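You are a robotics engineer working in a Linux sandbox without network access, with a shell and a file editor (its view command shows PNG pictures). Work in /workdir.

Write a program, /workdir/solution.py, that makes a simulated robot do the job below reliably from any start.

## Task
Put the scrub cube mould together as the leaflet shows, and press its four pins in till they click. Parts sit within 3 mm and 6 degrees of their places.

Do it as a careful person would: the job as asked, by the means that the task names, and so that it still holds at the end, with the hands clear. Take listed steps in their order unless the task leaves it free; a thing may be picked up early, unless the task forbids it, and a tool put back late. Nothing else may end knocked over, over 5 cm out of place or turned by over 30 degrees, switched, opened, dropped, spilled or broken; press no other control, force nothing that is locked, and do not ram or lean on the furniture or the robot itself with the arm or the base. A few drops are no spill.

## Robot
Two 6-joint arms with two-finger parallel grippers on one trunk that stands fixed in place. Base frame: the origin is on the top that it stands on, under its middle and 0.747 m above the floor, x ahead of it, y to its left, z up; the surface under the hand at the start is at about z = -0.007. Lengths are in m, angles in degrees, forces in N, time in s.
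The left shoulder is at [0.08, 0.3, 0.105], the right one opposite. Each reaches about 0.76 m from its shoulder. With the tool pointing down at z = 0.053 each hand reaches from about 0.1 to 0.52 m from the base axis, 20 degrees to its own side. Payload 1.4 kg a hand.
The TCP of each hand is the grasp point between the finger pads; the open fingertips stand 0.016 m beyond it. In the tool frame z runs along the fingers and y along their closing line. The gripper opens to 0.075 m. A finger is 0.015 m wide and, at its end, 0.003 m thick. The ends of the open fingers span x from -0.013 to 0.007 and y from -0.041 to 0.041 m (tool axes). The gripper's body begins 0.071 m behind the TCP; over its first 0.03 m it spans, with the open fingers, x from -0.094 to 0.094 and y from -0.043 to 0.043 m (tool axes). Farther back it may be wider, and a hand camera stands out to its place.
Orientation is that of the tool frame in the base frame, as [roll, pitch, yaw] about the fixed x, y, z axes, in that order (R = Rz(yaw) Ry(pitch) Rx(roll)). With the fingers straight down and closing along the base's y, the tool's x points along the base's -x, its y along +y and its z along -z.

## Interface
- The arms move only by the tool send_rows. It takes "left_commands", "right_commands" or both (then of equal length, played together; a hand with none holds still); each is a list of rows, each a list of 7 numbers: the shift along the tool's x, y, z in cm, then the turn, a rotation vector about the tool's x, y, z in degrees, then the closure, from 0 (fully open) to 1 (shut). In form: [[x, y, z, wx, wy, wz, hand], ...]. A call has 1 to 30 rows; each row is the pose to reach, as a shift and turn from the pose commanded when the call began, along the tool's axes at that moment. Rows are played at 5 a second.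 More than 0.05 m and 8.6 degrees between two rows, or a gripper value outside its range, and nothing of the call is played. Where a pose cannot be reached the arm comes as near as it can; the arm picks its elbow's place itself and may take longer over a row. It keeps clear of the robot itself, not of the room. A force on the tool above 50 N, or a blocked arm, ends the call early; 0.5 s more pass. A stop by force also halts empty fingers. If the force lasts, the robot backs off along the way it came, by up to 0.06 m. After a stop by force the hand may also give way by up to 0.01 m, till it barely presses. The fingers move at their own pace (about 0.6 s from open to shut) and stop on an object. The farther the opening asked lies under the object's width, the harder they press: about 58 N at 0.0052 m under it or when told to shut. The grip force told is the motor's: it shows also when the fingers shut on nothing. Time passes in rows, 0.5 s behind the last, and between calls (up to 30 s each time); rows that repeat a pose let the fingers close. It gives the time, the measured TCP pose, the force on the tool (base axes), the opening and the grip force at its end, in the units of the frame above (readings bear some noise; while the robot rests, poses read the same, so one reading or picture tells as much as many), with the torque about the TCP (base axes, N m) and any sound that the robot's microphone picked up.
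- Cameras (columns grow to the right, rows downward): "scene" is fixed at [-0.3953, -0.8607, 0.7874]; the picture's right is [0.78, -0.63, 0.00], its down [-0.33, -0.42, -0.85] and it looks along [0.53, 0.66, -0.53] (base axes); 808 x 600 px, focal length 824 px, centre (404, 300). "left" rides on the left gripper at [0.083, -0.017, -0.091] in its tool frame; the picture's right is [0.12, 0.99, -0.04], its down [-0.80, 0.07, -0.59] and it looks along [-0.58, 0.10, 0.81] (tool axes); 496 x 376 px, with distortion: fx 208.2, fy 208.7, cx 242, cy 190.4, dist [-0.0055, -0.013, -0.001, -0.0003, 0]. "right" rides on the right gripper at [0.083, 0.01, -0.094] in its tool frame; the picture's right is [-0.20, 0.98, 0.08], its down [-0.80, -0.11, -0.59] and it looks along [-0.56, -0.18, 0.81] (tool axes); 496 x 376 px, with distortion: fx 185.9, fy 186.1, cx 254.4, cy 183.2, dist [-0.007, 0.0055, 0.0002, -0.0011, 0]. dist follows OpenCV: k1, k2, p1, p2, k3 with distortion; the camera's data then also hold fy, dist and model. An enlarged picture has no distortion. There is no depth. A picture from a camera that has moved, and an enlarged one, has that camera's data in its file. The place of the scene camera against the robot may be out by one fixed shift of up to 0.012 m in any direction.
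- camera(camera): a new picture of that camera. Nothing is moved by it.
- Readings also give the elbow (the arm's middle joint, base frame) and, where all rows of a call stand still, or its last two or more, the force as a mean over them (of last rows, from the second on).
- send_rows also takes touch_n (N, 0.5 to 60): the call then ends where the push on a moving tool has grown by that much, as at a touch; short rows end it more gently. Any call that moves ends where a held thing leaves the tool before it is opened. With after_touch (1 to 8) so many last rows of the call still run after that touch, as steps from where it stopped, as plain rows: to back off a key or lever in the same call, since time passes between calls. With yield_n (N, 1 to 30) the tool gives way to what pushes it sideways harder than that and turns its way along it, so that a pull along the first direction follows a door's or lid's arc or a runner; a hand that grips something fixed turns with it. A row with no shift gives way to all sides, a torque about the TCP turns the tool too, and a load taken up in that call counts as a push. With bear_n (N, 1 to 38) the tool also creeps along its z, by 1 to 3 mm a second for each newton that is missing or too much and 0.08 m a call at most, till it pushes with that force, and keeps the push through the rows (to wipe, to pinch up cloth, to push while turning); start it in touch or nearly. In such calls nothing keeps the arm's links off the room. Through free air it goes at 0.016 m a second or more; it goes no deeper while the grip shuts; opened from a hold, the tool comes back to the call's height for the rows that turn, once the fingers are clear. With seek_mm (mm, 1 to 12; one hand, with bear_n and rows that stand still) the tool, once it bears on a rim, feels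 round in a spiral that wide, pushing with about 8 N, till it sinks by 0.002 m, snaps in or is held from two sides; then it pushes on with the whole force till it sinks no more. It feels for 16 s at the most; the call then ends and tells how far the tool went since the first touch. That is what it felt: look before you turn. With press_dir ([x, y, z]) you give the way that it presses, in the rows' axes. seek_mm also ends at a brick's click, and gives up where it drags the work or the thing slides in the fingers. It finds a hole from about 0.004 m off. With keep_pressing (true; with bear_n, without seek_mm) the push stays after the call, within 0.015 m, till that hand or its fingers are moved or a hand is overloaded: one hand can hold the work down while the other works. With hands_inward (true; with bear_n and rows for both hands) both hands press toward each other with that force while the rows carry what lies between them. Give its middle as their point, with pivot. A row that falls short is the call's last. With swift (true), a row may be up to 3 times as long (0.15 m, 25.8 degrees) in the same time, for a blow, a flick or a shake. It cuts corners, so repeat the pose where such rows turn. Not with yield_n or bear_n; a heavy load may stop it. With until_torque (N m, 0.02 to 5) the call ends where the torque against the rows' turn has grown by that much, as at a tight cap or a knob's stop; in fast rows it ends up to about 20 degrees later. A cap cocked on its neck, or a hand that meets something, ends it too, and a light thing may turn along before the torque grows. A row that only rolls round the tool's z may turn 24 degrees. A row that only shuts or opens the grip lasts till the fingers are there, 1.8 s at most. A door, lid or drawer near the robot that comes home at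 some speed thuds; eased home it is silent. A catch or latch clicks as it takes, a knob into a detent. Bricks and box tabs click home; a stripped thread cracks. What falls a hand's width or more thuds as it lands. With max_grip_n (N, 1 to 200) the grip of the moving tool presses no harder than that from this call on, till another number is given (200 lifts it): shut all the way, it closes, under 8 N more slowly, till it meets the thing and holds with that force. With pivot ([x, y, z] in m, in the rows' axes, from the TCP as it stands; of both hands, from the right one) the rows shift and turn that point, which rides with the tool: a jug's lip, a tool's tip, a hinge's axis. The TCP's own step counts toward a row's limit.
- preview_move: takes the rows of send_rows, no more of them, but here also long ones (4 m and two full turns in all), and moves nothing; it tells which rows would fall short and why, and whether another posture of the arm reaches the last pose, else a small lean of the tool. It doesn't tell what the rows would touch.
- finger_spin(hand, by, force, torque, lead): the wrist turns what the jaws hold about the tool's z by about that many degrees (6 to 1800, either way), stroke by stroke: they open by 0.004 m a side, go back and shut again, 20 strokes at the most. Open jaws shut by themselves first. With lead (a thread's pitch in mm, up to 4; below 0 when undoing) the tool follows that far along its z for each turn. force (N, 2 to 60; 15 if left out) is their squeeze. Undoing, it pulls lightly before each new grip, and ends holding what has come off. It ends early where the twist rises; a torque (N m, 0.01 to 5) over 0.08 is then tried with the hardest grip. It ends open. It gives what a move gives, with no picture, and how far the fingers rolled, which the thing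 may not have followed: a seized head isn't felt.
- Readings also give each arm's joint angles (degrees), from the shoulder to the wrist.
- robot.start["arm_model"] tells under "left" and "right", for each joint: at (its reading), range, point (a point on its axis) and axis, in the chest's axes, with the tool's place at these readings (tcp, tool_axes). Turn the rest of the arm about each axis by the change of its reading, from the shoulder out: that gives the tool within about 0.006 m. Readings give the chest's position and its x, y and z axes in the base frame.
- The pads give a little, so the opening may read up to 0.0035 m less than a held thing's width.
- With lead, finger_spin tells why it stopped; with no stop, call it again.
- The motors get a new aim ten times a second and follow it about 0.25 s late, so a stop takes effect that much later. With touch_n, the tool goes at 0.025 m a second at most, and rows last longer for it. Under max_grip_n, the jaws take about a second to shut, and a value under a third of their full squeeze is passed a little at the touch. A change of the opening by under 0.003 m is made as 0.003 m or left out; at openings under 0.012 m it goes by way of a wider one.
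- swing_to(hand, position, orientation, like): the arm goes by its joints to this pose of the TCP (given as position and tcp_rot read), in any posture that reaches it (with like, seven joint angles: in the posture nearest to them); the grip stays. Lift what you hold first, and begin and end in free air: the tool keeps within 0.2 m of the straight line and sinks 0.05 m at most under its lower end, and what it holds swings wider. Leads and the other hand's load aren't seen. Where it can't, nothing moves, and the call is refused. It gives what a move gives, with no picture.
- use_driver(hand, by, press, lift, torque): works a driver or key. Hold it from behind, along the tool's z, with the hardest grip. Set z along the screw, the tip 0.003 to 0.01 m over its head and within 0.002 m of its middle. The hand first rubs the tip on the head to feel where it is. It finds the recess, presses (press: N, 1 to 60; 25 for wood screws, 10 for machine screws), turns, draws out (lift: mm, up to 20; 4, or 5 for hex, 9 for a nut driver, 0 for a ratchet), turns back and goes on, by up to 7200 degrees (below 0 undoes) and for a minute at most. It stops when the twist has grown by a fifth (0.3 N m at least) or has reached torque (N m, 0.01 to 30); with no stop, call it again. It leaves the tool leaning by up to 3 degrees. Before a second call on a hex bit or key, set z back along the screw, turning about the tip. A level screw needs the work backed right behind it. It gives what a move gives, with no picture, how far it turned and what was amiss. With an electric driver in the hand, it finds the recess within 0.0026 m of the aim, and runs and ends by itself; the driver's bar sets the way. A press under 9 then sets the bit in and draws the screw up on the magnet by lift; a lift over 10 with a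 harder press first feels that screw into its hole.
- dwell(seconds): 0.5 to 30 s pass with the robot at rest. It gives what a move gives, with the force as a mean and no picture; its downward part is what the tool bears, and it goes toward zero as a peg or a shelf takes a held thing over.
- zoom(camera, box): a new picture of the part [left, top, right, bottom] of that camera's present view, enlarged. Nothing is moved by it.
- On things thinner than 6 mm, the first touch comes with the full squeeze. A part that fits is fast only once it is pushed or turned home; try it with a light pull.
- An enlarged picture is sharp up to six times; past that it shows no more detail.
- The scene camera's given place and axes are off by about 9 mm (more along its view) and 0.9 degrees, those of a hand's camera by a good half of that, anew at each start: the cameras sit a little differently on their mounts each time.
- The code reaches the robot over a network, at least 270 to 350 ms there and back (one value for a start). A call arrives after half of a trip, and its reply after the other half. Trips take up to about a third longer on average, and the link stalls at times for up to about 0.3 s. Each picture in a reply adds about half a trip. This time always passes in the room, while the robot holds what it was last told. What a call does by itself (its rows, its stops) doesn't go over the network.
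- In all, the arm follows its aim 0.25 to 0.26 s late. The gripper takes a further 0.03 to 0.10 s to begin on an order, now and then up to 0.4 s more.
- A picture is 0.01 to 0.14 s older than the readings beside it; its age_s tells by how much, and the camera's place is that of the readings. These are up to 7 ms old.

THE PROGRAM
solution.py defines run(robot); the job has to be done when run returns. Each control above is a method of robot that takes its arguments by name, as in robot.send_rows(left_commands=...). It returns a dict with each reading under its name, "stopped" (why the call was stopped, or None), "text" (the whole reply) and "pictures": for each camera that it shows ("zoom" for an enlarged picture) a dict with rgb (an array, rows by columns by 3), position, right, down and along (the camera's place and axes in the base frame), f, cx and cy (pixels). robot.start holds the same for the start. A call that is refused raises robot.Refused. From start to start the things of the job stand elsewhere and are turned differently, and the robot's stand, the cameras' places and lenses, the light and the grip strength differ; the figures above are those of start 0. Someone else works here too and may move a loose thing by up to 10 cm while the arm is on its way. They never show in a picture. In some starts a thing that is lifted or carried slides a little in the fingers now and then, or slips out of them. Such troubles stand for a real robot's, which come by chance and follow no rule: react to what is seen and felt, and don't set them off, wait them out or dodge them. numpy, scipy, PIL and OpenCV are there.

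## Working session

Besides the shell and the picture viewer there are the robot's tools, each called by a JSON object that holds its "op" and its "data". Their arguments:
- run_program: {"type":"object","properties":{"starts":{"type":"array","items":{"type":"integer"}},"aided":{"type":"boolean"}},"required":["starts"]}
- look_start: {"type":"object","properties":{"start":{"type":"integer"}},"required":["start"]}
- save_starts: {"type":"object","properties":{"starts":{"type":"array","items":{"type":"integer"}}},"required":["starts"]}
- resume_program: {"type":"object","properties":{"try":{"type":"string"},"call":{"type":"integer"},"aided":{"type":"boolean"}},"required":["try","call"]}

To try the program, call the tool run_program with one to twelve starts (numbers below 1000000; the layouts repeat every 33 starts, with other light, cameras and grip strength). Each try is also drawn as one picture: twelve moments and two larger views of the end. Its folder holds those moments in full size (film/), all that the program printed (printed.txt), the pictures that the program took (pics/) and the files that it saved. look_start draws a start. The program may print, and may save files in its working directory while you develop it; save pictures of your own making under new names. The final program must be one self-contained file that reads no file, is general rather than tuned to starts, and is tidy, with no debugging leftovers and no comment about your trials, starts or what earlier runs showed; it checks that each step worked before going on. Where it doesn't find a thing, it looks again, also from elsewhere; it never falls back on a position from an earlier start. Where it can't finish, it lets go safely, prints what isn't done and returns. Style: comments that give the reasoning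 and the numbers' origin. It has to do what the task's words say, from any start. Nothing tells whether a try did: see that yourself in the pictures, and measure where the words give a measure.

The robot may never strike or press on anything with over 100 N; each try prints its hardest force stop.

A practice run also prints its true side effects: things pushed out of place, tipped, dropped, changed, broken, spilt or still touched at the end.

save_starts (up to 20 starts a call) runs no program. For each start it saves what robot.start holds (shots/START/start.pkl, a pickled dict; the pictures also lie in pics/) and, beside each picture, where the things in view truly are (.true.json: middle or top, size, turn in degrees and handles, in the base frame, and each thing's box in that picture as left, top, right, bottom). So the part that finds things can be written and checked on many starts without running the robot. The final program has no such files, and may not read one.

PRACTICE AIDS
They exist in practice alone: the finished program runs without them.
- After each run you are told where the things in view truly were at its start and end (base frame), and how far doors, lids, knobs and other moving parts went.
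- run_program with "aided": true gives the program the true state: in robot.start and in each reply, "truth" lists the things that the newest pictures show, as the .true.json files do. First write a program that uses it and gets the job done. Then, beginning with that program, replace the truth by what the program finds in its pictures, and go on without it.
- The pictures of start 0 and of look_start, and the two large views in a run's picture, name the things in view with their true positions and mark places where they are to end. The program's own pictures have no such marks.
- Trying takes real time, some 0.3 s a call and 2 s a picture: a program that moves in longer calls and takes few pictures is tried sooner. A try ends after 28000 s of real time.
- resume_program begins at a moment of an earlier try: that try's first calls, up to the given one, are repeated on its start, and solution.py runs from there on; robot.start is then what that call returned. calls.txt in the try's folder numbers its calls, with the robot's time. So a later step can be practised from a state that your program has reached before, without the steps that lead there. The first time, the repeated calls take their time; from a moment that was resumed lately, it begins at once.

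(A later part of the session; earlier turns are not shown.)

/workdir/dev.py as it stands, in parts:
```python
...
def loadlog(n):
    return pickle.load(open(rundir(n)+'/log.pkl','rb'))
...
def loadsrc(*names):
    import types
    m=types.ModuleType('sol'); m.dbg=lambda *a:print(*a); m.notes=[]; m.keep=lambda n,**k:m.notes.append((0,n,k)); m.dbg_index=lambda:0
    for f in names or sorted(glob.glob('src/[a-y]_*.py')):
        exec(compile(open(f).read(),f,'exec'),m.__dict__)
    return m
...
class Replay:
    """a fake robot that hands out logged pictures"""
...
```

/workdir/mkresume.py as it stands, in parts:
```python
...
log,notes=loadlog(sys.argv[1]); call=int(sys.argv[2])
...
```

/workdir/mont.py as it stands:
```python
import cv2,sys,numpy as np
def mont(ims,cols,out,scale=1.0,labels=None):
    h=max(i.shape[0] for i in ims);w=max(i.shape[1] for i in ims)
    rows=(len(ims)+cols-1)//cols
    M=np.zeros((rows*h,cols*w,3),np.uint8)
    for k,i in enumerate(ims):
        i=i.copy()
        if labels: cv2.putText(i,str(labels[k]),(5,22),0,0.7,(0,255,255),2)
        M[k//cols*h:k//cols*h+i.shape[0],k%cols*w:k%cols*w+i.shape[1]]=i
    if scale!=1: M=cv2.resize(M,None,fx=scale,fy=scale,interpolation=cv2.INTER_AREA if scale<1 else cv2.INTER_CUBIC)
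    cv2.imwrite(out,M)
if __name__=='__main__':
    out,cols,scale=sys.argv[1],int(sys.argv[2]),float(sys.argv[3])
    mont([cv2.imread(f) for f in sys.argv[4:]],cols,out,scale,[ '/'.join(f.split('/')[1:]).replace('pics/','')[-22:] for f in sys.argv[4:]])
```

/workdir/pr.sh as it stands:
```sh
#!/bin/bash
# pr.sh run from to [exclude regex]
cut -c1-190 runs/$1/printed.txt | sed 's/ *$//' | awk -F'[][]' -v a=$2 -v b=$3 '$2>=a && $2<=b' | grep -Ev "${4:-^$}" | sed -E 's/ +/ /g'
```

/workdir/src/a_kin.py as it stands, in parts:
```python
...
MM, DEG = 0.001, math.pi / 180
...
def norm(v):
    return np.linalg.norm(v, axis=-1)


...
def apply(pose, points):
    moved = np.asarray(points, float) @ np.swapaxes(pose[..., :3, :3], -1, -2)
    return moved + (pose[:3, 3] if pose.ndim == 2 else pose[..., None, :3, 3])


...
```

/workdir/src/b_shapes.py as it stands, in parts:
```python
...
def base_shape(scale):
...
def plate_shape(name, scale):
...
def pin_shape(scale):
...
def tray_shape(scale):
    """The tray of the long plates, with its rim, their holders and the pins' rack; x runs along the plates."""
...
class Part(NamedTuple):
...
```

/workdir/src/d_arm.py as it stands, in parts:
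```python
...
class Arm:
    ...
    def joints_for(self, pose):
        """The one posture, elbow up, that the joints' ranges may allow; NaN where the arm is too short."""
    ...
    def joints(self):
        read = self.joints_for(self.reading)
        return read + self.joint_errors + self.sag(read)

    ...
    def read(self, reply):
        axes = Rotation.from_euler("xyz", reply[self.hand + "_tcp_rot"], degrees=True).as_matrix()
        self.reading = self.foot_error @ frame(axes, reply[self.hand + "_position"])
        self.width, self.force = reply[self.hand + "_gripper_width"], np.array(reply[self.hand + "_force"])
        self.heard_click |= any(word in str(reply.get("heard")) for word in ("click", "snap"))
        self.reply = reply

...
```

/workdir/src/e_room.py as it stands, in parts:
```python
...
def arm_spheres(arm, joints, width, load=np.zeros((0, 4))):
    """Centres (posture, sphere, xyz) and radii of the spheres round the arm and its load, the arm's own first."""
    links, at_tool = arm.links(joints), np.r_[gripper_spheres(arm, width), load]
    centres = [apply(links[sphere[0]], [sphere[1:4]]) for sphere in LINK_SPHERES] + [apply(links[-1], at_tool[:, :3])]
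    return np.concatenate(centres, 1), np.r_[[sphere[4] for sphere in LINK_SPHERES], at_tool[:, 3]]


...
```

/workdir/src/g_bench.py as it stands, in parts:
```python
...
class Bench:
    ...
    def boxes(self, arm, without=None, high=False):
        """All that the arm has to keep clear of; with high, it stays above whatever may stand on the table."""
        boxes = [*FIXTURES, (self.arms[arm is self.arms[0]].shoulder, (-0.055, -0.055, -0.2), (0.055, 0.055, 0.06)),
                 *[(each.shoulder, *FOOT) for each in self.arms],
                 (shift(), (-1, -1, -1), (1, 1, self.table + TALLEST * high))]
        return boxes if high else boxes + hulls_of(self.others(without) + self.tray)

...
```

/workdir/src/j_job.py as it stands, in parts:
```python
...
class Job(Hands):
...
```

View /workdir/v/show.png

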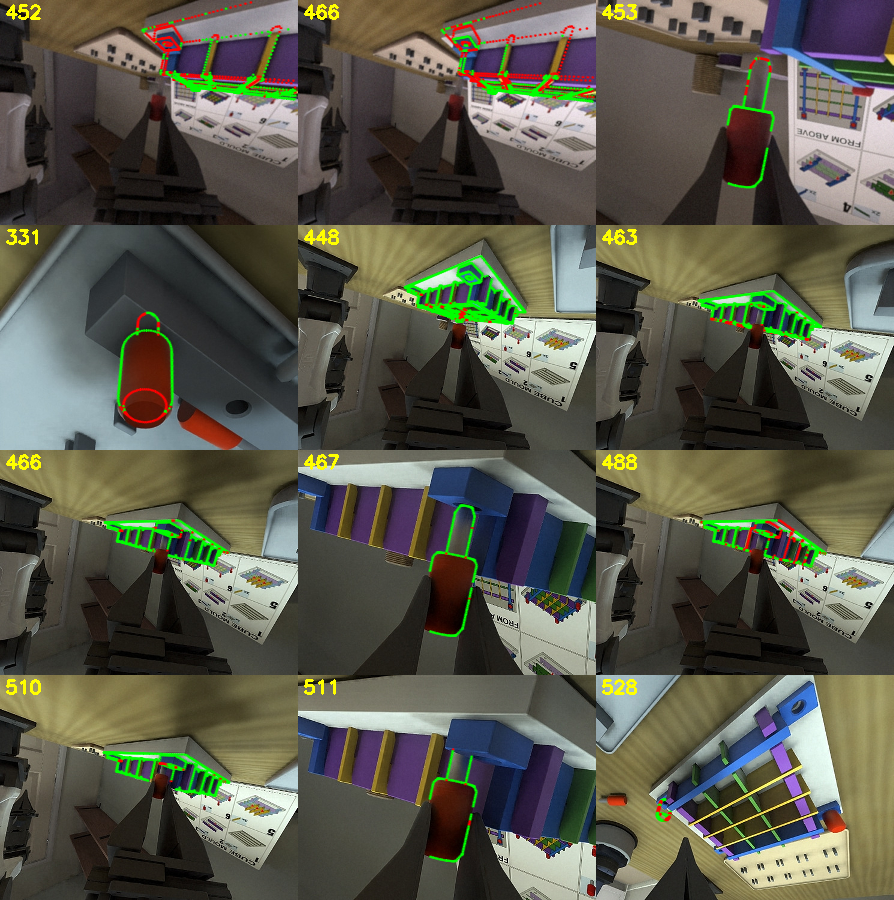

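```bash
cd /workdir && for s in 10 13 20 27; do echo == $s; ./pr.sh 018_start$s 300 800 "steer|mould \[|held \[|plate cross|refit" | cut -c1-130 | awk '!/push/ || /snap|push 48/'; done
```

```text
== 10
[306] pin [192.47 495.18 9.74] [0.03 0.98 0.21] share 0.84 [0.83 0. ] miss 0.1
[311] pin [235.64 406.67 30.99] [ 0.01 -0.01 1. ] share 0.94 [ 0.02 -0.02] miss 0.3
[316] pin [193.72 358.97 5.87] [ 0.02 -1. -0. ] share 0.79 [0.15 0.53] miss 0.4
[322] pin [213.41 312.05 34.52] [ 0.02 -0. 1. ] share 0.85 [ 0.02 -0.02] miss 0.3
[322] MOVE pin left -0.0 [235.64 406.67 30.99] lean 0 w 18 [0. 0.] [82.87 87.84 35.38]
[328] gripped 17.0 [-0.44 0.79 -0.57 0.16 -0.12 4.48]
[330] DELIVER -0.0
[342] at [-0.14 -0.05 -2.29] [ 5.7 -4.2 5.6]
[358] push 20 [ -7.73 4.43 -13.9 ] [ 2.3 -2.4 14.7] snap
[362] rises pin [-7.9] 0.85
[362] MOVE pin left -0.1 [213.41 312.05 34.52] lean 0 w 18 [0. 0.] [-82.87 -87.84 35.38]
[369] gripped 16.7 [-0.27 -0.24 -0.74 0.36 -0.11 -0.88]
[371] DELIVER -0.0
[383] at [ 0.36 0.19 -1.3 ] [-2.9 3.2 4. ]
[399] push 24 [ 1.43 2.41 -12.08] [ 1.4 -1.2 15.6] snap
[403] rises pin [-9.35] 0.83
[403] MOVE pin left -3.7 [192.47 495.18 9.74] lean 50 w 18 [0. 0.] [-82.87 87.84 35.38]
[410] gripped 16.7 [-1.63 0.59 0.74 0.06 -0.11 0.71]
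[412] DELIVER -0.0
[428] at [ 2.21 -0.1 -0.55] [-4.6 1.4 8.9]
[444] push 24 [ -0.41 -0.6 -14.27] [ 1.9 0.5 18.5] snap
[448] rises pin [-8.83] 0.94
[448] MOVE pin left -29.6 [193.72 358.97 5.87] lean 90 w 8 [3. 0.] [-343.08 26.77 -4.42]
[454] SETBACK the fingers have met something beside the pin
[467] pin [194.52 358.83 5.65] [ 0.01 -1. -0.01] share 0.79 [0.48 0.15] miss 0.4
[467] MOVE pin left -45.5 [194.52 358.83 5.65] lean 60 w 8 [3. 0.] [-250.73 -1.96 -1.64]
[472] SETBACK the fingers have met something beside the pin
[485] pin [194.86 359.04 6.5 ] [ 0.01 -1. -0.01] share 0.77 [0.16 0.52] miss 0.5
[485] MOVE pin left -52.2 [194.86 359.04 6.5 ] lean 90 w 8 [3. 0.] [-344.68 25.9 -2.26]
[490] SETBACK the fingers have met something beside the pin
== 13
[310] at [-0.17 0.13 -0.12 -0.17 -0.15 0.24] [1.1 0.1 4.3]
[315] rises cross divider [0.03 0.22] 0.90
[324] pin [174.47 175.44 34.88] [ 0.01 -0. 1. ] share 0.85 [ 0.01 -0.01] miss 0.3
[328] pin [120.41 236.28 4.53] [ 0.19 0.98 -0.02] share 0.84 [0.64 0. ] miss 0.2
[333] pin [159. 369.65 2.52] [ 1. -0. -0.] share 0.89 [0.7 0. ] miss 0.0
[340] pin [195.06 370.63 1.27] [-0.96 -0.27 -0.02] share 0.88 [0. 0.81] miss 0.2
[340] MOVE pin right -0.7 [174.47 175.44 34.88] lean 10 w 17 [0. 0.] [78.12 82.8 33.35]
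[352] gripped 15.8 [ 0.13 0.44 1.19 0.06 -0.07 0.27]
[354] DELIVER -0.5
[366] at [ 0.06 -0.56 0.48] [1.1 0.3 4.4]
[384] rises pin [-1.28] 0.89
[384] SETBACK the pin hasn't gone home
[402] rises pin [-2.02] 0.80
[402] SETBACK the pin hasn't gone home
[422] push 20 [ 0.43 -1.02 -14.29] [ 0.9 1.9 15.4] snap
[426] rises pin [-8.22] 0.92
[434] pin [120.47 236.46 5.2 ] [0.19 0.98 0. ] share 0.82 [0.54 0. ] miss 0.4
[439] pin [160.01 368.88 1.94] [ 1. -0.01 0.02] share 0.90 [0.7 0. ] miss 0.2
[446] pin [195.07 370.55 1.27] [-0.96 -0.26 -0.02] share 0.85 [0. 0.75] miss 0.2
[446] MOVE pin left -20.2 [195.07 370.55 1.27] lean 90 w 7 [0. 0.] [-265.36 28.33 -0.66]
[453] gripped 6.5 [ 0.31 -0.78 0.07 0.39 -0. -0.2 ]
[455] DELIVER -inf
[455] LAY -11.9 [266.02 265.36 7.64] [-0.58 0.81 0. ]
[459] laid [ 0.2 -1.52 -1.29] [ 2.8 -0.2 2.9]
[462] MOVE pin left -12.0 [266.02 265.36 7.64] lean 58 w 17 [0. 0.] [-78.12 82.8 33.35]
[468] SETBACK the fingers have met something beside the pin
[484] pin [263.6 262.19 4.66] [-0.58 0.82 -0.02] share 0.86 [0. 0.] miss 0.2
[488] pin [121. 236.23 1.55] [0.19 0.98 0.01] share 0.82 [0.57 0. ] miss 0.3
[493] pin [159.11 369.25 1.63] [ 1. -0. -0.] share 0.89 [0.67 0. ] miss 0.0
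[493] MOVE pin left -18.7 [263.6 262.19 4.66] lean 90 w 17 [0. 0.] [-263.44 26.72 -1.47]
[497] SETBACK the pin isn't where it was
[510] pin [322.65 276.74 3.78] [-0.61 0.79 -0.01] share 0.79 [0.17 0.01] miss 0.2
[514] pin [159.07 372.35 2.82] [ 1. 0. -0.03] share 0.88 [0.57 0. ] miss 0.1
[520] pin [120.13 236.18 1.27] [ 0.19 0.98 -0.01] share 0.93 [0.59 0. ] miss 0.2
[520] MOVE pin left -19.1 [322.65 276.74 3.78] lean 90 w 17 [0. 0.] [-265.65 65.37 -4.92]
[527] gripped 15.8 [-0.05 -0.26 -0.04 0.06 -0.06 0.28]
[529] DELIVER -inf
[529] LAY -11.1 [306.12 269.21 7.64] [-0.58 0.81 0. ]
[533] laid [ 0.19 -1.31 -2.22] [-0.2 -0.7 3.2]
[536] MOVE pin left -11.5 [306.12 269.21 7.64] lean 62 w 17 [0. 0.] [-78.12 82.8 33.35]
[546] gripped 15.8 [ 5.75 2.16 5.03 -1.01 -1.86 0.22]
[548] DELIVER -1.2
[564] at [-2.09 -1.12 -0.66] [0.7 0.3 3.8]
[580] push 20 [ 0.57 2.59 -13.72] [-1.5 -0.1 14.4] snap
[584] rises pin [-9.07] 0.87
[584] MOVE pin left -20.9 [159.07 372.35 2.82] lean 90 w 48 [0. 0.] [-334.69 0.92 -1.95]
[591] gripped 46.8 [-1.06 -0.34 -0.84 -0.4 -0.3 0.12]
[593] DELIVER -inf
[593] LAY -11.8 [233.82 332.78 7.64] [0.94 0.35 0. ]
[597] laid [ 0.12 0.38 -2.65] [-0.9 -0.2 3.3]
[600] MOVE pin left -11.7 [233.82 332.78 7.64] lean 62 w 17 [0. 0.] [-78.12 -82.8 33.35]
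[609] gripped 16.099999999999998 [-0.79 0.84 2.45 -0.07 0.31 -0.07]
[611] DELIVER -0.6
[627] at [-0.68 -0.73 -1.05] [-3.3 0.8 5.2]
[644] push 24 [ -2.83 2.21 -12.65] [ 0.7 -1.7 17.9] snap
[648] rises pin [-8.37] 0.94
[648] MOVE pin left -36.5 [120.13 236.18 1.27] lean 90 w 7 [-3. 0.] [-334.02 -17.44 -1.53]
[658] gripped 6.5 [ 0.71 -1.01 -0.59 -0.23 -0.02 0.02]
[660] DELIVER -inf
[660] LAY -20.6 [215.72 328.6 7.64] [-1. -0.1 0. ]
[664] laid [ 0.47 -1.15 -1.15] [ 1.6 -1.3 4.4]
[667] MOVE pin left -24.8 [215.72 328.6 7.64] lean 90 w 17 [0. 0.] [-248.8 -7.98 -2.13]
[674] gripped 15.8 [-0.46 -0.57 -1.1 0.07 0.13 -0.15]
[676] DELIVER -inf
[676] LAY -20.5 [233.19 244.65 7.64] [ 0.1 -1. 0. ]
[680] laid [ 0.47 -0.84 -2.25] [1.4 0.8 4.1]
[683] MOVE pin right -10.7 [233.19 244.65 7.64] lean 58 w 17 [0. 0.] [ 78.12 -82.8 33.35]
[693] gripped 15.8 [-0.46 1.76 0.38 0.43 -0.47 0.12]
[695] DELIVER -3.2
[699] SETBACK the mould isn't where it was
[708] DELIVER -6.3
[715] SETBACK the mould isn't where it was
[724] DELIVER -6.7
[731] SETBACK the mould isn't where it was
== 20
[302] rises cross divider [ 0.37 -0.08] 0.88
[311] pin [194.91 202.57 37.32] [-0. 0.01 1. ] share 0.85 [ 0.02 -0.02] miss 0.2
[316] pin [189.73 254.66 36.1 ] [0.01 0.01 1. ] share 0.81 [ 0.02 -0.02] miss 0.3
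[320] pin [164.87 288.71 8.54] [ 0.07 -1. 0.05] share 0.84 [0.15 0.88] miss 0.0
[324] pin [198.41 374.47 3.28] [-0.1 -0.99 -0.04] share 0.89 [0. 0.58] miss 0.1
[324] MOVE pin left -1.0 [194.91 202.57 37.32] lean 20 w 18 [0. 0.] [85.34 90.45 36.43]
[334] gripped 17.4 [-0.57 -0.28 -1.1 -0.18 -0.11 -0.06]
[336] DELIVER -0.0
[348] at [ 0.1 -0.3 0.31] [ 2.1 -1. 3.1]
[368] push 20 [ -2.16 2.6 -13.45] [-3.2 -2.8 13.7] snap
[372] rises pin [-9.45] 0.95
[372] MOVE pin left -0.0 [189.73 254.66 36.1 ] lean 0 w 18 [0. 0.] [ 85.34 -90.45 36.43]
[381] gripped 17.4 [-0.21 0.59 -0.66 -0.21 0.05 -0.73]
[383] DELIVER -0.0
[399] at [-0.56 0.74 -0.98] [-0.6 -0.8 1.4]
[415] push 12 [ 0.35 -1.29 -11.81] [-2.2 -2. 6.8] snap
[419] rises pin [-9.06] 0.87
[419] MOVE pin left -16.3 [198.41 374.47 3.28] lean 90 w 8 [ 0. 30.] [-343.18 30.27 -3.49]
[427] STOP None ["left hand out of reach, approached as far as the arm can: row 3 (row 3: the arm would meet the robot's body; sho
[427] SETBACK the left arm was stopped: out of reach
[444] pin [200.36 373.93 5.38] [-0.1 -0.99 -0.03] share 0.84 [0. 0.57] miss 0.1
[449] pin [164.94 288.59 8.26] [ 0.08 -1. 0.03] share 0.83 [0.99 0.26] miss 0.0
[449] MOVE pin left -14.9 [200.36 373.93 5.38] lean 90 w 8 [0. 0.] [-345.45 28.69 -2.72]
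[455] gripped 7.0 [ 0.33 0.84 0.86 0.06 0.53 -0.31]
[457] DELIVER -inf
[457] LAY -7.0 [283.73 378.93 4.09] [-0.91 0.4 0. ]
[461] laid [ 1.1 -0.01 0.41] [1.7 0.4 4.2]
[464] MOVE pin left -10.1 [283.73 378.93 4.09] lean 62 w 18 [0. 0.] [-85.34 90.45 36.43]
[473] gripped 17.4 [ 1.4 0.57 1.09 -0.13 -0.74 -0.24]
[475] DELIVER -2.0
[485] at [-1.52 0.09 -1.88] [-0.4 0. 6.3]
[500] push 16 [ 0.52 2.68 -12.92] [ 1.5 -1.4 11.2] snap
[504] rises pin [-9.61] 0.91
[504] MOVE pin left -37.2 [164.94 288.59 8.26] lean 75 w 8 [3. 0.] [-344.92 27.83 -3.7 ]
[507] STOP None ["left hand out of reach, approached as far as the arm can: row 2 (row 2: the arm would meet the robot's body; sho
[507] SETBACK the left arm was stopped: out of reach
[520] pin [165.6 288.43 8.46] [ 0.11 -0.99 0. ] share 0.86 [0.2 0.94] miss 0.3
[520] MOVE pin left -38.0 [165.6 288.43 8.46] lean 110 w 8 [-3. 0.] [-266.4 42.93 -2.79]
[524] STOP None ["left hand out of reach, approached as far as the arm can: row 4 (row 4: the arm would meet the robot's body; sho
[524] SETBACK the left arm was stopped: out of reach
[538] pin [165.97 287.96 7.97] [ 0.11 -0.99 -0. ] share 0.85 [0.3 0.82] miss 0.2
[538] MOVE pin left -44.4 [165.97 287.96 7.97] lean 105 w 8 [3. 0.] [-265.96 41.41 -4.8 ]
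[541] STOP None ["left hand out of reach, approached as far as the arm can: row 3 (row 3: the arm would meet the robot's body; sho
[541] SETBACK the left arm was stopped: out of reach
== 27
[303] rises cross divider [-0. 0.31] 0.91
[310] pin [206.61 378.26 11.62] [0.09 1. 0. ] share 0.87 [0.75 0.05] miss 0.1
[316] pin [242.22 323.83 41.36] [0.07 0.01 1. ] share 0.73 [ 0.02 -0.02] miss 0.7
[320] pin [157.36 298.81 8.52] [-0.02 1. 0.01] share 0.84 [0.71 0. ] miss 0.3
[327] pin [215. 213.26 42.27] [ 0.01 -0.01 1. ] share 0.83 [ 0.02 -0.02] miss 0.5
[327] MOVE pin left -1.0 [215. 213.26 42.27] lean 20 w 19 [0. 0.] [87.71 92.96 37.44]
[335] gripped 17.6 [ 0.25 -0.15 -1.11 0.24 -0.19 0.27]
[337] DELIVER -0.0
[355] at [ 1.73 -0.4 3.94] [ 2.1 -2.8 5. ]
[376] push 24 [ 2.2 -1.51 -13.89] [-0.7 0.5 17.7] snap
[380] rises pin [-9.35] 0.87
[380] MOVE pin left -0.5 [242.22 323.83 41.36] lean 10 w 19 [0. 0.] [-87.71 92.96 37.44]
[389] gripped 18.0 [ 0.79 0.32 -0.67 0.43 -0.07 1.32]
[391] DELIVER -0.0
[403] at [ 0.88 -0.09 3.35] [ 3.1 -1.1 5.8]
[426] push 24 [ 0.78 0.23 -11.65] [-1. -0.2 20. ] snap
[430] rises pin [-9.42] 0.91
[430] MOVE pin left -6.6 [157.36 298.81 8.52] lean 62 w 19 [0. 0.] [ 87.71 -92.96 37.44]
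[440] gripped 17.6 [ 3.21 1.59 0.96 0.04 -1.11 0.17]
[442] DELIVER -1.3
[465] at [ 2.3 0.01 -1.13] [-2.2 3.6 7.6]
[487] push 28 [ -6.08 -4.71 -13.04] [-0.5 -0.8 21. ] snap
[491] rises pin [-8.34] 0.90
[491] MOVE pin left -19.1 [206.61 378.26 11.62] lean 90 w 8 [-3. 0.] [-345.72 28.34 -4.91]
[500] SETBACK the fingers have met something beside the pin
[511] pin [216.33 381.5 11.85] [0.1 0.99 0. ] share 0.87 [0.69 0.04] miss 0.0
[511] SETBACK no arm can take a pin from where it is
[523] pin [216.76 381.24 13.01] [0.1 0.99 0.01] share 0.85 [0.74 0.08] miss 0.3
[523] SETBACK no arm can take a pin from where it is
```

```bash
cd /workdir && ls shots | wc -l && ls shots | tr '\n' ' ' && cat exp/g1.py | head -60 && cat dev.py
```

```text
40
0 1 10 11 12 13 14 15 16 17 18 19 2 20 21 22 23 24 25 26 27 28 29 3 30 31 32 33 34 35 36 37 38 39 4 5 6 7 8 9 import sys,time; sys.path.insert(0,'exp')
from fake import *
MM=S.MM; np.set_printoptions(precision=0,suppress=True)
def pinworld(n):
    job,g=world(n,S.Job)
    for name in S.PLATES:
        while job.open_seats(name): job.built.append(S.Part(job.shapes[name],job.open_seats(name)[0]))
    job.loose=[S.Part(job.shapes['pin'],p) for p in somepins(job,g)]
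    return job
if __name__=='__main__':
  for n in map(int,sys.argv[1:]):
    job=pinworld(n); sh=job.shapes['pin']; u=sh.unit
    for pin in list(job.loose):
        if abs(pin.pose[2,2])>.8: continue
        keep=job.loose; job.loose=[]
        base=max(S.easiest(a,sh,[pin.pose],g,job.boxes(a))[0].max() for a in job.arms for g in S.side_grips(sh))
        if base==-np.inf:
            along,side,lean,spin=S.grid((0,-8*u,8*u),(-90*DEG,90*DEG),np.arange(-70,71,10)*DEG,np.arange(0,360,15)*DEG)
            T=pin.pose@S.turn(2,spin)@S.shift(z=along)@S.pointing_down(0,side+lean)@S.PINCH
            out=[]
            for a in job.arms:
                lo=a.joints_for(T); ok=(T[:,2,2]<-.3)&(np.abs(T[:,2,1])<.1)
                k1=ok&(a.slack(lo)>S.SLACK); k2=k1&(a.slack(a.joints_for(S.shift(z=.05)@T))>S.SLACK); k3=k1&(a.slack(a.joints_for(S.shift(z=.025)@T))>S.SLACK)
                if not k1.any(): out.append(a.hand[0]+': -'); continue
                B=job.boxes(a); w=sh.thickness+S.GAPE
                c=np.array([S.clearance(a,lo[k1],w,b) for b in ([],B[:2],B[2:5],B[5:6],B[6:])]); j=c.min(0).argmax()
                out.append('%s: n%d/%d/%d self,fix,foot,table,things %s lean %d'%(a.hand[0],k1.sum(),k3.sum(),k2.sum(),c[:,j]*1000,np.degrees(np.arccos(-T[k1][j,2,2]))))
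            print(n,pin.pose[:3,3]*1000,pin.pose[:3,2]*100,*out)
        job.loose=keep
import sys,json,pickle,glob,cv2,numpy as np
sys.path.insert(0,'src')
from mont import mont
np.set_printoptions(precision=4,suppress=True,linewidth=200)
def loadpic(path):
    d=json.load(open(path+'.json')); d={k:(np.array(v) if isinstance(v,list) else v) for k,v in d.items()}
    d['rgb']=cv2.imread(path+'.png')[:,:,::-1].copy(); return d
def rundir(n):
    return glob.glob('runs/%03d_*'%int(n))[0] if str(n).isdigit() else n
def loadlog(n):
    return pickle.load(open(rundir(n)+'/log.pkl','rb'))
def dec(p):
    p=dict(p); p['rgb']=cv2.imdecode(np.frombuffer(p['rgb'],np.uint8),1)[:,:,::-1].copy(); return p
def getpic(log,i):
    return dec(list(log[i][2]['pictures'].values())[0])
def loadsrc(*names):
    import types
    m=types.ModuleType('sol'); m.dbg=lambda *a:print(*a); m.notes=[]; m.keep=lambda n,**k:m.notes.append((0,n,k)); m.dbg_index=lambda:0
    for f in names or sorted(glob.glob('src/[a-y]_*.py')):
        exec(compile(open(f).read(),f,'exec'),m.__dict__)
    return m
def drawol(im,o,k=1):
    for uv,f in zip(o.uv,getattr(o,'found',np.ones(len(o.uv),bool))):
        cv2.circle(im,tuple(np.int32(((uv+0.5)*k-0.5)*16)),10,(0,255,0) if f else (0,0,255),-1,cv2.LINE_AA,4)
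def bgr(p,k=1):
    return cv2.resize(np.clip(p.rgb,0,255).astype(np.uint8)[:,:,::-1],None,fx=k,fy=k,interpolation=cv2.INTER_CUBIC)
class Replay:
    """a fake robot that hands out logged pictures"""
    def __init__(s,log):
        s.log=log; s.start=dict(log[0][2]); s.start['pictures']={k:dec(v) for k,v in s.start['pictures'].items()}
    def zoom(s,**k): return {'pictures':{'zoom':getpic(s.log,s.i)}}
    def look(s,arm,i):
        j=i
        while 'left_position' not in s.log[j][2]: j-=1
        arm.read(s.log[j][2]); s.i=i; p=arm.look(); p.index=i; return p
def truth(log,name,upto=None):
    for l in log[:upto][::-1] if upto else log:
        t=[t for t in l[2].get('truth',[]) if t['name']==name]
        if t: return t
def drawfit(im,note,k=1,index=None):
    for i,uv,found in note['uv']:
        if index is None or i==index:
            for p,f in zip(uv,found): cv2.circle(im,tuple(np.int32(((p+0.5)*k-0.5)*16)),10,(0,255,0) if f else (0,0,255),-1,cv2.LINE_AA,4)
def pics(S,log,notes):
    """index -> Picture as the program had it"""
    out={}
    for i,n,k in notes:
        if n=='pic':
            p=S.Picture(getpic(log,i),k['gains']); p.pose=k['pose']; p.index=i; p.note=k
            if 'hidden' in k: p.hidden=np.unpackbits(k['hidden'])[:p.hidden.size].reshape(p.hidden.shape)
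            else:
              for piece in S.gripper_pieces(k['width']): p.hide(S.apply(S.inv(k['mount']),piece),0.0015)
            out[i]=p
    return out
def alltruth(log):
    T={}
    for l in log:
        for t in l[2].get('truth',[]): T[t['name'],tuple(t['centre'])]=t
    return list(T.values())
def scatter(x,y,c=None,size=(520,420),equal=False,name=''):
    im=np.full((size[1],size[0],3),255,np.uint8); x,y=np.array(x,float),np.array(y,float)
    sx,sy=(size[0]-60)/np.ptp(x),(size[1]-50)/np.ptp(y)
    if equal: sx=sy=min(sx,sy)
    X=lambda v:int(45+(v-x.min())*sx); Y=lambda v:int(size[1]-30-(v-y.min())*sy)
    for v,f,h in((x,X,0),(y,Y,1)):
        st=10**np.floor(np.log10(np.ptp(v)/4)); st*=[m for m in(1,2,5,10) if np.ptp(v)/st/m<10][0]
        for t in np.arange(np.ceil(v.min()/st)*st,v.max(),st):
            cv2.line(im,*(((40,f(t)),(size[0],f(t))) if h else ((f(t),0),(f(t),size[1]-22))),(220,220,220)); cv2.putText(im,'%g'%round(t,6),(2,f(t)+4) if h else (f(t)-12,size[1]-8),0,.4,(0,0,0))
    cs=cv2.applyColorMap(np.uint8((np.array(c)-np.min(c))/np.ptp(c)*255),cv2.COLORMAP_JET)[:,0] if c is not None else np.zeros((len(x),3))
    for a,b,k in zip(x,y,cs): cv2.circle(im,(X(a),Y(b)),3,k.tolist(),-1)
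    cv2.putText(im,name+(' c %.3g..%.3g'%(np.min(c),np.max(c)) if c is not None else ''),(50,14),0,.45,(0,0,0)); return im
```

```bash
cd /workdir && cat exp/fake.py; cat exp/fake2.py; python3 - <<'E'
import json,glob
d=json.load(open(glob.glob('shots/10/pics/*scene.true.json')[0]))
print(type(d), d if not isinstance(d,list) else d[:2])
E
```

```text
"""kinematic dry run: no pictures; perception is bypassed"""
import sys,time; sys.path.insert(0,'exp')
from p1 import *
from scipy.spatial.transform import Rotation as R
class Fake:
    class Refused(Exception): pass
    def __init__(s,start):
        s.start=start; s.state=dict(start); s.calls=0; s.rows=0; s.obj=0
        s.cmd={h:S.frame(R.from_euler('xyz',start[h+'_tcp_rot'],degrees=True).as_matrix(),start[h+'_position']) for h in('left','right')}
    def reply(s):
        s.calls+=1
        for h,c in s.cmd.items(): s.state[h+'_position']=c[:3,3]; s.state[h+'_tcp_rot']=R.from_matrix(c[:3,:3]).as_euler('xyz',degrees=True)
        return dict(s.state,stopped=None,text='',heard='snap')
    def swing_to(s,**k): return s.reply()
    def send_rows(s,**k):
        for h in s.cmd:
            if h+'_commands' in k:
                prev=np.eye(4); assert 1<=len(k[h+'_commands'])<=30
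                for row in np.array(k[h+'_commands']):
                    m=S.motion(np.r_[row[:3]/100,row[3:6]*DEG]); t=S.twist(S.inv(prev)@m); prev=m; s.rows+=1
                    assert S.norm(t[:3])<.05 and S.norm(t[3:])<8.6*DEG and 0<=row[6]<=1,(t,row)
                    a=s.arms[h]; assert a.slack(a.joints_for(s.cmd[h]@m))>0,('limit',a.joints_for(s.cmd[h]@m)/DEG)
                s.cmd[h]=s.cmd[h]@m; s.state[h+'_gripper_width']=max((1-row[6])*.075,s.obj)
        return s.reply()
def dry(n,pins,plates=True):
    job,g=world(n,S.Job); rb=Fake(job.arms[0].robot.start); rb.arms={a.hand:a for a in job.arms}
    for a in job.arms: a.robot=rb; a.look=lambda *x:None
    job.refit=lambda arm,part,reach:part.pose.copy(); job.see_held=lambda arm,p,r:arm.hold; job.see_mould=lambda *a:None; job.known={*S.PLATES,'pin'}
    pick=job.pick
    def pk(move): rb.obj=move.kind.width; pick(move)
    job.pick=pk
    def add(name):
        job.fetch(name); job.deliver([a for a in job.arms if a.held][0])
    for name in S.PLATES:
        while job.open_seats(name):
            if plates: add(name)
            else: job.built.append(S.Part(job.shapes[name],job.open_seats(name)[0]))
    job.loose=[S.Part(job.shapes['pin'],p) for p in pins(job,g)]
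    for it in range(12):
        if not job.loose: break
        k=len(job.built); add('pin')
        if len(job.built)>k: rb.obj=0; job.rises=lambda p:np.array([-.01]); job.bring_home('pin')
    assert not job.loose,'loops'
    print(n,'calls',rb.calls,'rows',rb.rows)
def somepins(job,g,flip=0):
    import json
    out=[]; n=job.n; rng=np.random.default_rng(n+100*flip)
    for t in g('locking pin'):
        hs=np.arange(0,360,3.); tilt=t['tilt']*DEG; L=25.6*job.unit; r=9.03*job.unit
        P=S.shift(*t['centre'])@S.turn(2,hs*DEG)@S.turn(1,tilt)
        dev=np.abs((hs-t['yaw'])%180-90); cost=np.minimum((dev/(3+2*abs(t['tilt']-90)))**2,9) if rng.uniform()<.6 else np.zeros(len(hs))
        P=P@S.shift(z=9.85*job.unit); pts=S.apply(S.inv(job.tray[0].pose)@P,job.shapes['pin'].points[::10])
        for lo,hi in job.tray[0].shape.hulls: cost+=np.maximum(np.minimum(pts-lo,hi-pts).min(-1).max(-1)/S.MM-.7,0)**2
        w=S.apply(P,job.shapes['pin'].points[::10]); cost+=np.maximum((.104-w[...,0].min(1))*1000,0)**2*(abs(t['centre'][1]-.3)<.11)
        if abs(t['tilt']-90)>5 and t['tilt']>50:
            low=S.apply(S.inv(job.tray[0].pose)@P,np.outer(np.linspace(-33,-16,8) if t['tilt']>90 else np.linspace(-15,15,8),(0,0,job.unit)))
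            cost+=np.abs(np.maximum(abs(low[...,0])/job.unit-115,abs(low[...,1])/job.unit-117)).min(1)**2/4
        out.append(P[np.argmin(cost+rng.uniform(0,.01,len(hs)))])
    return out
if __name__=='__main__':
    S.dbg=lambda *a: print(*a) if a[0] in('MOVE','RELAY') else None
    np.set_printoptions(precision=1)
    for n in map(int,sys.argv[1:]):
        t0=time.time(); dry(n,somepins); print('%.0fs'%(time.time()-t0))
import sys,time; sys.path.insert(0,'exp')
from fake import *
np.set_printoptions(precision=0)
for n in map(int,sys.argv[1:]):
    out=[]
    S.dbg=lambda *a: out.append(('%s%s%s%s(%d)'%(a[2][0],a[6],'' if 14<a[8]<22 else 'S' if a[8]<14 else 'E','o'*int(abs(a[9][0])>1)+'k'*int(abs(a[9][1])>1),-float(a[3])) if a[0]=='MOVE' else 'LAY')) if a[0] in('MOVE','LAY') else None
    keepjob=[]
    def pins(job,g): keepjob.append(job); return somepins(job,g,n//100)
    import io,contextlib
    try:
        with contextlib.redirect_stdout(io.StringIO()): dry(n%100,pins,False)
        res='ok'
    except (S.Setback,AssertionError) as e:
        job=keepjob[0]; res='FAIL %s '%e+' '.join('%s%s'%((S.inv(job.tray[0].pose)@p.pose)[:3,3]*1000,(S.inv(job.tray[0].pose)@p.pose)[:3,2]*100) for p in job.loose)
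    print(n,' '.join(out),res,flush=True)
<class 'dict'> {'time_s': 0.0, 'things': [{'name': 'side wall', 'centre': [0.356, 0.382, 0.019], 'size': [0.194, 0.01, 0.046], 'yaw': -90.0, 'tilt': 0, 'foot_top_z': [-0.004, 0.041], 'box': [364, 186, 442, 280]}, {'name': 'side wall', 'centre': [0.398, 0.382, 0.019], 'size': [0.194, 0.01, 0.046], 'yaw': 90.0, 'tilt': 0, 'foot_top_z': [-0.004, 0.041], 'box': [386, 177, 466, 269]}, {'name': 'long divider', 'centre': [0.271, 0.382, 0.019], 'size': [0.194, 0.004, 0.046], 'yaw': -90.0, 'tilt': 0, 'foot_top_z': [-0.004, 0.041], 'box': [320, 208, 392, 302]}, {'name': 'long divider', 'centre': [0.313, 0.382, 0.019], 'size': [0.194, 0.004, 0.046], 'yaw': -90.0, 'tilt': 0, 'foot_top_z': [-0.004, 0.041], 'box': [343, 196, 417, 290]}, {'name': 'end wall', 'centre': [0.355, -0.133, 0.014], 'size': [0.2, 0.02, 0.036], 'yaw': 81.0, 'tilt': 0, 'foot_top_z': [-0.004, 0.032], 'box': [593, 413, 703, 554]}, {'name': 'end wall', 'centre': [0.402, -0.141, 0.014], 'size': [0.2, 0.02, 0.036], 'yaw': 81.0, 'tilt': 0, 'foot_top_z': [-0.004, 0.032], 'box': [624, 400, 719, 508]}, {'name': 'cross divider', 'centre': [0.228, -0.112, 0.014], 'size': [0.148, 0.004, 0.036], 'yaw': 81.0, 'tilt': 0, 'foot_top_z': [-0.004, 0.031], 'box': [522, 458, 603, 584]}, {'name': 'cross divider', 'centre': [0.27, -0.119, 0.014], 'size': [0.148, 0.004, 0.036], 'yaw': 81.0, 'tilt': 0, 'foot_top_z': [-0.004, 0.031], 'box': [552, 444, 636, 568]}, {'name': 'cross divider', 'centre': [0.312, -0.126, 0.014], 'size': [0.148, 0.004, 0.036], 'yaw': 81.0, 'tilt': 0, 'foot_top_z': [-0.004, 0.031], 'box': [581, 432, 668, 552]}, {'name': 'locking pin', 'centre': [0.246, 0.403, 0.021], 'size': [0.018, 0.018, 0.05], 'yaw': 70.0, 'tilt': 0, 'foot_top_z': [-0.004, 0.046], 'box': [326, 234, 339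, 263]}, {'name': 'locking pin', 'centre': [0.203, 0.365, 0.008], 'size': [0.018, 0.018, 0.05], 'yaw': 0.0, 'tilt': 91, 'foot_top_z': [-0.005, 0.021], 'box': [312, 271, 335, 297]}, {'name': 'locking pin', 'centre': [0.223, 0.308, 0.025], 'size': [0.018, 0.018, 0.05], 'yaw': -90.0, 'tilt': 0, 'foot_top_z': [0.0, 0.05], 'box': [347, 275, 360, 298]}, {'name': 'mould side tray', 'centre': [0.31, 0.382, 0.005], 'size': [0.228, 0.233, 0.029], 'yaw': -90.0, 'tilt': 0, 'foot_top_z': [-0.009, 0.02], 'box': [301, 191, 480, 330]}, {'name': 'ribbon reel', 'centre': [0.591, -0.289, 0.005], 'size': [0.093, 0.093, 0.028], 'yaw': -103.0, 'tilt': 0, 'foot_top_z': [-0.009, 0.019]}, {'name': 'mould end tray', 'centre': [0.316, -0.126, 0.0], 'size': [0.228, 0.233, 0.019], 'yaw': -99.0, 'tilt': 0, 'foot_top_z': [-0.009, 0.01], 'box': [490, 392, 719, 600]}, {'name': 'mould base', 'centre': [0.298, 0.127, 0.0], 'size': [0.214, 0.208, 0.018], 'yaw': -90.0, 'tilt': 0, 'foot_top_z': [-0.009, 0.009], 'box': [366, 281, 588, 459]}]}
```

```bash
cd /workdir && cat > exp/h1.py <<'E'
import sys,json,glob,numpy as np,collections
cnt=collections.Counter(); per=collections.Counter()
for n in sorted(int(d.split('/')[1]) for d in glob.glob('shots/*')):
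    T={}
    for f in glob.glob('shots/%d/pics/*.true.json'%n):
        for t in json.load(open(f))['things']: T[t['name'],tuple(t['centre'])]=t
    T=list(T.values()); tr=[t for t in T if t['name']=='mould side tray']
    if not tr: print(n,'no tray'); continue
    tr=tr[0]; u=tr['size'][0]/233; yaw=np.radians(tr['yaw']); 
    if np.sin(yaw)>0: yaw-=np.pi
    out=[]; kinds=set()
    for t in T:
        if t['name']!='locking pin': continue
        d=np.array(t['centre'][:2])-tr['centre'][:2]; x,y=(np.cos(yaw)*d[0]+np.sin(yaw)*d[1])/u,(-np.sin(yaw)*d[0]+np.cos(yaw)*d[1])/u; z=(t['centre'][2]-tr['foot_top_z'][0])/u
        if t['tilt']<10 and z>33: k='R'
        elif t['tilt']<30: k='tip'
        elif t['tilt']>150: k='head'
        elif abs(x)<125 and -117<y<-99: k='gutter'
        elif abs(x)<115 and abs(y)<118: k='tray'
        elif abs(x)<135 and abs(y)<137: k='edge'
        elif t['centre'][0]<.15 and abs(t['centre'][1]-.3)<.15: k='foot'
        else: k='free'
        cnt[k]+=1; kinds.add(k)
        out.append(k if k=='R' else '%s(%d,%d,%d|t%d|%d,%d)'%(k,x,y,z,t['tilt'],t['centre'][0]*1000,t['centre'][1]*1000))
    per.update(kinds)
    if len(sys.argv)<2 or n>=int(sys.argv[1]): print(n,'tray',[int(v*1000) for v in tr['centre'][:2]],*out)
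print(cnt,per)
E
python3 exp/h1.py
```

```text
0 tray [303, 240] R R R R
1 tray [304, 268] gutter(-52,-109,17|t82|209,327) free(17,-137,8|t90|176,265) R
2 tray [296, 308] free(-205,-87,9|t90|211,517) free(-223,3,9|t90|303,533) tray(23,-66,14|t90|229,285) R
3 tray [257, 272] edge(-131,-67,8|t90|173,401) edge(-130,-32,12|t99|209,404) edge(29,-126,13|t102|129,228) R
4 tray [330, 329] tray(-24,-64,13|t90|268,359) edge(-131,-66,12|t98|275,466) R R
5 tray [343, 347] tray(-45,-62,14|t90|283,401) free(-147,-87,8|t90|268,510) free(1,-161,9|t90|175,363) R
6 tray [254, 239] tray(2,-65,14|t90|194,231) gutter(-124,-115,13|t102|138,344) edge(16,-130,13|t101|135,213) R
7 tray [287, 429] edge(-116,-97,20|t90|197,541) free(-137,-46,8|t90|245,560) R R
8 tray [338, 366] R free(4,-170,9|t90|166,376) R
9 tray [328, 376] R edge(29,-132,8|t90|190,350) R
10 tray [310, 382] tip(-21,-65,30|t0|246,403) gutter(17,-109,17|t91|203,365) R
11 tray [344, 328] edge(-92,-118,20|t90|235,429) R R R
12 tray [324, 230] free(-71,-139,9|t90|191,310) edge(-128,-38,13|t100|295,360) R R
13 tray [266, 253] free(-137,-89,8|t90|170,371) edge(-134,-31,8|t90|224,374) foot(14,-141,8|t90|137,226) R
14 tray [293, 463] tray(-100,-70,14|t90|215,563) edge(-61,-125,14|t102|160,520) edge(23,-131,9|t90|158,432) R
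15 tray [321, 303] R edge(12,-135,9|t90|185,305) R
16 tray [307, 308] R R tray(12,-60,14|t90|250,301) R
17 tray [311, 291] R free(-147,23,8|t90|335,444) tip(20,-110,30|t0|197,270) R
18 tray [283, 291] gutter(-106,-107,14|t91|171,391) edge(-124,-65,13|t102|212,411) foot(14,-141,12|t69|144,269) R
19 tray [304, 258] tray(-104,-74,15|t84|233,361) edge(-127,-22,9|t90|284,383) R R
20 tray [276, 289] tray(-100,-64,14|t92|201,383) gutter(-20,-109,17|t85|164,298) R R
21 tray [289, 222] free(-144,-68,8|t90|223,360) R foot(-26,-150,8|t90|145,247) R
22 tray [336, 239] free(-83,-155,9|t90|200,328) tip(-37,-110,31|t0|238,282) R
23 tray [318, 316] edge(-118,-129,9|t90|192,435) free(2,-145,9|t90|174,316) R
24 tray [298, 471] tray(-15,-61,14|t90|234,487) R free(-22,-161,8|t90|131,494) R
25 tray [328, 280] edge(-125,-36,13|t102|297,402) R free(-3,-140,8|t90|193,288) R
26 tray [306, 446] R R foot(10,-161,8|t90|139,435) R
27 tray [311, 284] gutter(-68,-109,17|t92|204,365) R free(9,-148,8|t90|157,288) R
28 tray [334, 265] tray(-106,-84,16|t95|262,370) R tray(29,-60,13|t90|276,241) R
29 tray [317, 372] tray(-62,-57,13|t90|268,435) tray(24,-68,13|t90|251,355) R
30 tray [255, 478] R free(-167,-62,9|t90|177,635) free(-8,-144,9|t90|113,471) R
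31 tray [306, 239] free(-180,-112,9|t90|208,416) free(-151,-54,9|t90|262,385) edge(-15,-130,12|t100|183,260) R
32 tray [322, 349] edge(-128,-13,12|t99|318,470) tray(-111,-85,20|t106|249,459) edge(-16,-125,13|t102|205,373) R
33 tray [303, 240] R R R
34 tray [304, 268] free(-141,-124,8|t90|203,410) gutter(-52,-109,17|t82|209,327) foot(2,-189,8|t90|130,284) R
35 tray [296, 308] free(-136,-85,8|t90|212,447) free(-166,5,9|t90|304,476) tray(23,-66,14|t90|229,285) R
36 tray [257, 272] edge(-133,-30,12|t98|211,407) edge(29,-127,13|t102|128,228) R
37 tray [330, 329] tray(-24,-60,13|t90|272,359) free(-176,-39,9|t90|306,508) R R
38 tray [343, 347] tray(-45,-62,14|t90|283,401) free(-139,-89,8|t90|265,501) free(0,-152,9|t90|185,363) R
39 tray [254, 239] tray(2,-67,14|t90|192,231) gutter(-123,-116,13|t102|137,343) edge(16,-127,13|t102|138,214) R
Counter({'R': 67, 'free': 26, 'edge': 23, 'tray': 18, 'gutter': 8, 'foot': 5, 'tip': 3}) Counter({'R': 40, 'free': 20, 'edge': 18, 'tray': 16, 'gutter': 8, 'foot': 5, 'tip': 3})
```

```bash
cd /workdir && cat mkresume.py; cat > exp/h2.py <<'E'
"""which sphere is nearest to which box at a call"""
import sys; sys.path.insert(0,'.')
from dev import *
S=loadsrc(); MM=S.MM; np.set_printoptions(precision=1,suppress=True)
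def jobat(log,notes,call):
    st=[n for j,m,n in notes if m=='state' and j<=call][-1]
    job=S.Job(Replay(log)); job.__dict__.update(st['job']); sc=job.unit/MM
    job.shapes={'pin':S.pin_shape(sc),**{n:S.plate_shape(n,sc) for n in S.PLATES}}; sh=dict(job.shapes,base=S.base_shape(sc),tray=S.tray_shape(sc))
    for k in('built','loose','tray'): setattr(job,k,[S.Part(sh[n],p) for n,p in getattr(job,k)])
    j=call
    while 'left_position' not in log[j][2]: j-=1
    for a,d in zip(job.arms,st['arms']):
        a.__dict__.update(d); a.held=a.held and sh[a.held]; a.read(log[j][2])
    return job
if __name__=='__main__':
  for arg in sys.argv[1:]:
    run,call,h=arg.split(':'); log,notes=loadlog('runs/'+run); job=jobat(log,notes,int(call)); a=job.arms[h=='r']
    c,r=S.arm_spheres(a,a.joints[None],a.width); c=c[0]; out=[]
    for bi,(pose,lo,hi) in enumerate(job.boxes(a)):
        loc=S.apply(S.inv(pose),c); be=np.maximum(lo-loc,loc-hi); d=S.norm(np.maximum(be,0))+np.minimum(be.max(1),0)-r; d[:5]=1; k=d.argmin()
        out.append((d[k],lo,hi,S.apply(S.inv(a.pose),c[k])))
    print(arg,'force',a.force,'table',job.table/MM,'joints',a.joints/S.DEG,'lag',(a.joints_for(a.command)-a.joints_for(a.reading))/S.DEG)
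    for d,lo,hi,p in sorted(out,key=lambda o:o[0])[:4]: print('  %.1f'%(d/MM),lo/MM,hi/MM,'tool',p/MM)
E
python3 exp/h2.py 018_start6:441:l 018_start13:544:l 018_start13:468:l 018_start2:543:l 018_start2:561:l 018_start27:438:l 018_start10:454:l 018_start27:500:l
```

```text
"""usage: mkresume.py rundir call -> prints python that defines restore(robot)"""
import sys,pickle,base64
from dev import *
log,notes=loadlog(sys.argv[1]); call=int(sys.argv[2])
st=[k for i,n,k in notes if n=='state' and i==call][-1]
start=st.get('start') or {k:v for k,v in log[0][2].items() if k!='truth'}
start=dict(start); start['pictures']={k:{a:b for a,b in v.items() if a!='rgb'} for k,v in start['pictures'].items()}
print('''

def restore(robot):
    import base64, pickle, types
    start, st = pickle.loads(base64.b64decode(%r))
    for v in start['pictures'].values(): v['rgb'] = np.zeros((376, 496, 3), np.uint8)
    job = Job(types.SimpleNamespace(start=start))
    sc = st['job']['unit'] / MM
    job.shapes = {"pin": pin_shape(sc), **{n: plate_shape(n, sc) for n in PLATES}}
    sh = dict(job.shapes, base=base_shape(sc), tray=tray_shape(sc))
    for k, v in st['job'].items(): setattr(job, k, [Part(sh[n], p) for n, p in v] if k in ("built", "loose", "tray") else v)
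    for a, d in zip(job.arms, st['arms']):
        a.__dict__.update(d); a.robot = robot; a.held = sh.get(a.held)
    return job
''' % base64.b64encode(pickle.dumps((start,st))))
018_start6:441:l force [-0.1  1.1  1.7] table -4.771459802177519 joints [  55.6    0.   142.7   29.   122.5 -109.2] lag [-34.8  12.7 -40.1  35.4 -32.6 149.4]
  -2.0 [ -7.9  -7.9 -14.6] [ 7.9  7.9 14.6] tool [  5.2 -15.1  12. ]
  2.3 [ -3.7  -3.7 -33.3] [ 3.7  3.7 14.6] tool [  5.4 -14.8  15. ]
  2.4 [ 105.2 -110.8    0. ] [108.9 110.8   9.3] tool [-8.1 15.4  9. ]
  4.4 [-108.9 -110.8    0. ] [108.9 110.8   4.7] tool [-3.3 14.8 15. ]
018_start13:544:l force [-6.9  3.4 14.7] table -5.500006127001935 joints [-22.2  -9.5 148.5  34.7  62.5 104.6] lag [  35.5   13.7  -36.    28.2   27.5 -145.7]
  -0.7 [ -8.   -8.  -14.6] [ 8.   8.  14.6] tool [ -3.3 -14.8  15. ]
  1.3 [-45.9  35.6   0. ] [-32.8  50.6  16.9] tool [-18.5 -16.4  -4. ]
  3.5 [ -3.7  -3.7 -33.3] [ 3.7  3.7 14.6] tool [ -3.3 -14.8  15. ]
  4.0 [-45.9  -4.7   0. ] [-32.8  10.3  16.9] tool [-34.7  18.6 -19. ]
018_start13:468:l force [-6.   2.8 24.6] table -5.500006127001935 joints [-31.4 -17.  154.8  40.8  57.3  96. ] lag [  51.1   17.7  -38.6   22.    32.8 -130.7]
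  2.4 [ -8.   -8.  -14.6] [ 8.   8.  14.6] tool [ -8.1 -15.9   9. ]
  3.9 [-89.9 -92.7   0. ] [ 89.9 -72.1  27.2] tool [-73.7  25.2 -50. ]
  4.8 [-45.9  -4.7   0. ] [-32.8  10.3  16.9] tool [-18.5 -17.   -4. ]
  6.7 [ -3.7  -3.7 -33.3] [ 3.7  3.7 14.6] tool [ -5.7 -15.6  12. ]
018_start2:543:l force [2.2 1.3 5.8] table -7.403226255084005 joints [-22.   19.9 114.1  63.5  78.5  34.5] lag [  7.9 -22.7   6.2  -1.8  11.9  10.5]
  0.4 [-119.7 -121.8    0. ] [119.7 121.8   5.1] tool [ -3.3 -15.7  15. ]
  3.2 [-50.4  -5.1   0. ] [-36.   11.3  18.5] tool [-27.1  18.4 -13. ]
  4.1 [ -8.7  -8.7 -16. ] [ 8.7  8.7 16. ] tool [-2.3 17.   0. ]Traceback (most recent call last):
  File "/workdir/exp/h2.py", line 23, in <module>
    for d,lo,hi,p in sorted(out,key=lambda o:o[0])[:4]: print('  %.1f'%(d/MM),lo/MM,hi/MM,'tool',p/MM)
                                                                              ~~^~~
TypeError: unsupported operand type(s) for /: 'tuple' and 'float'
```

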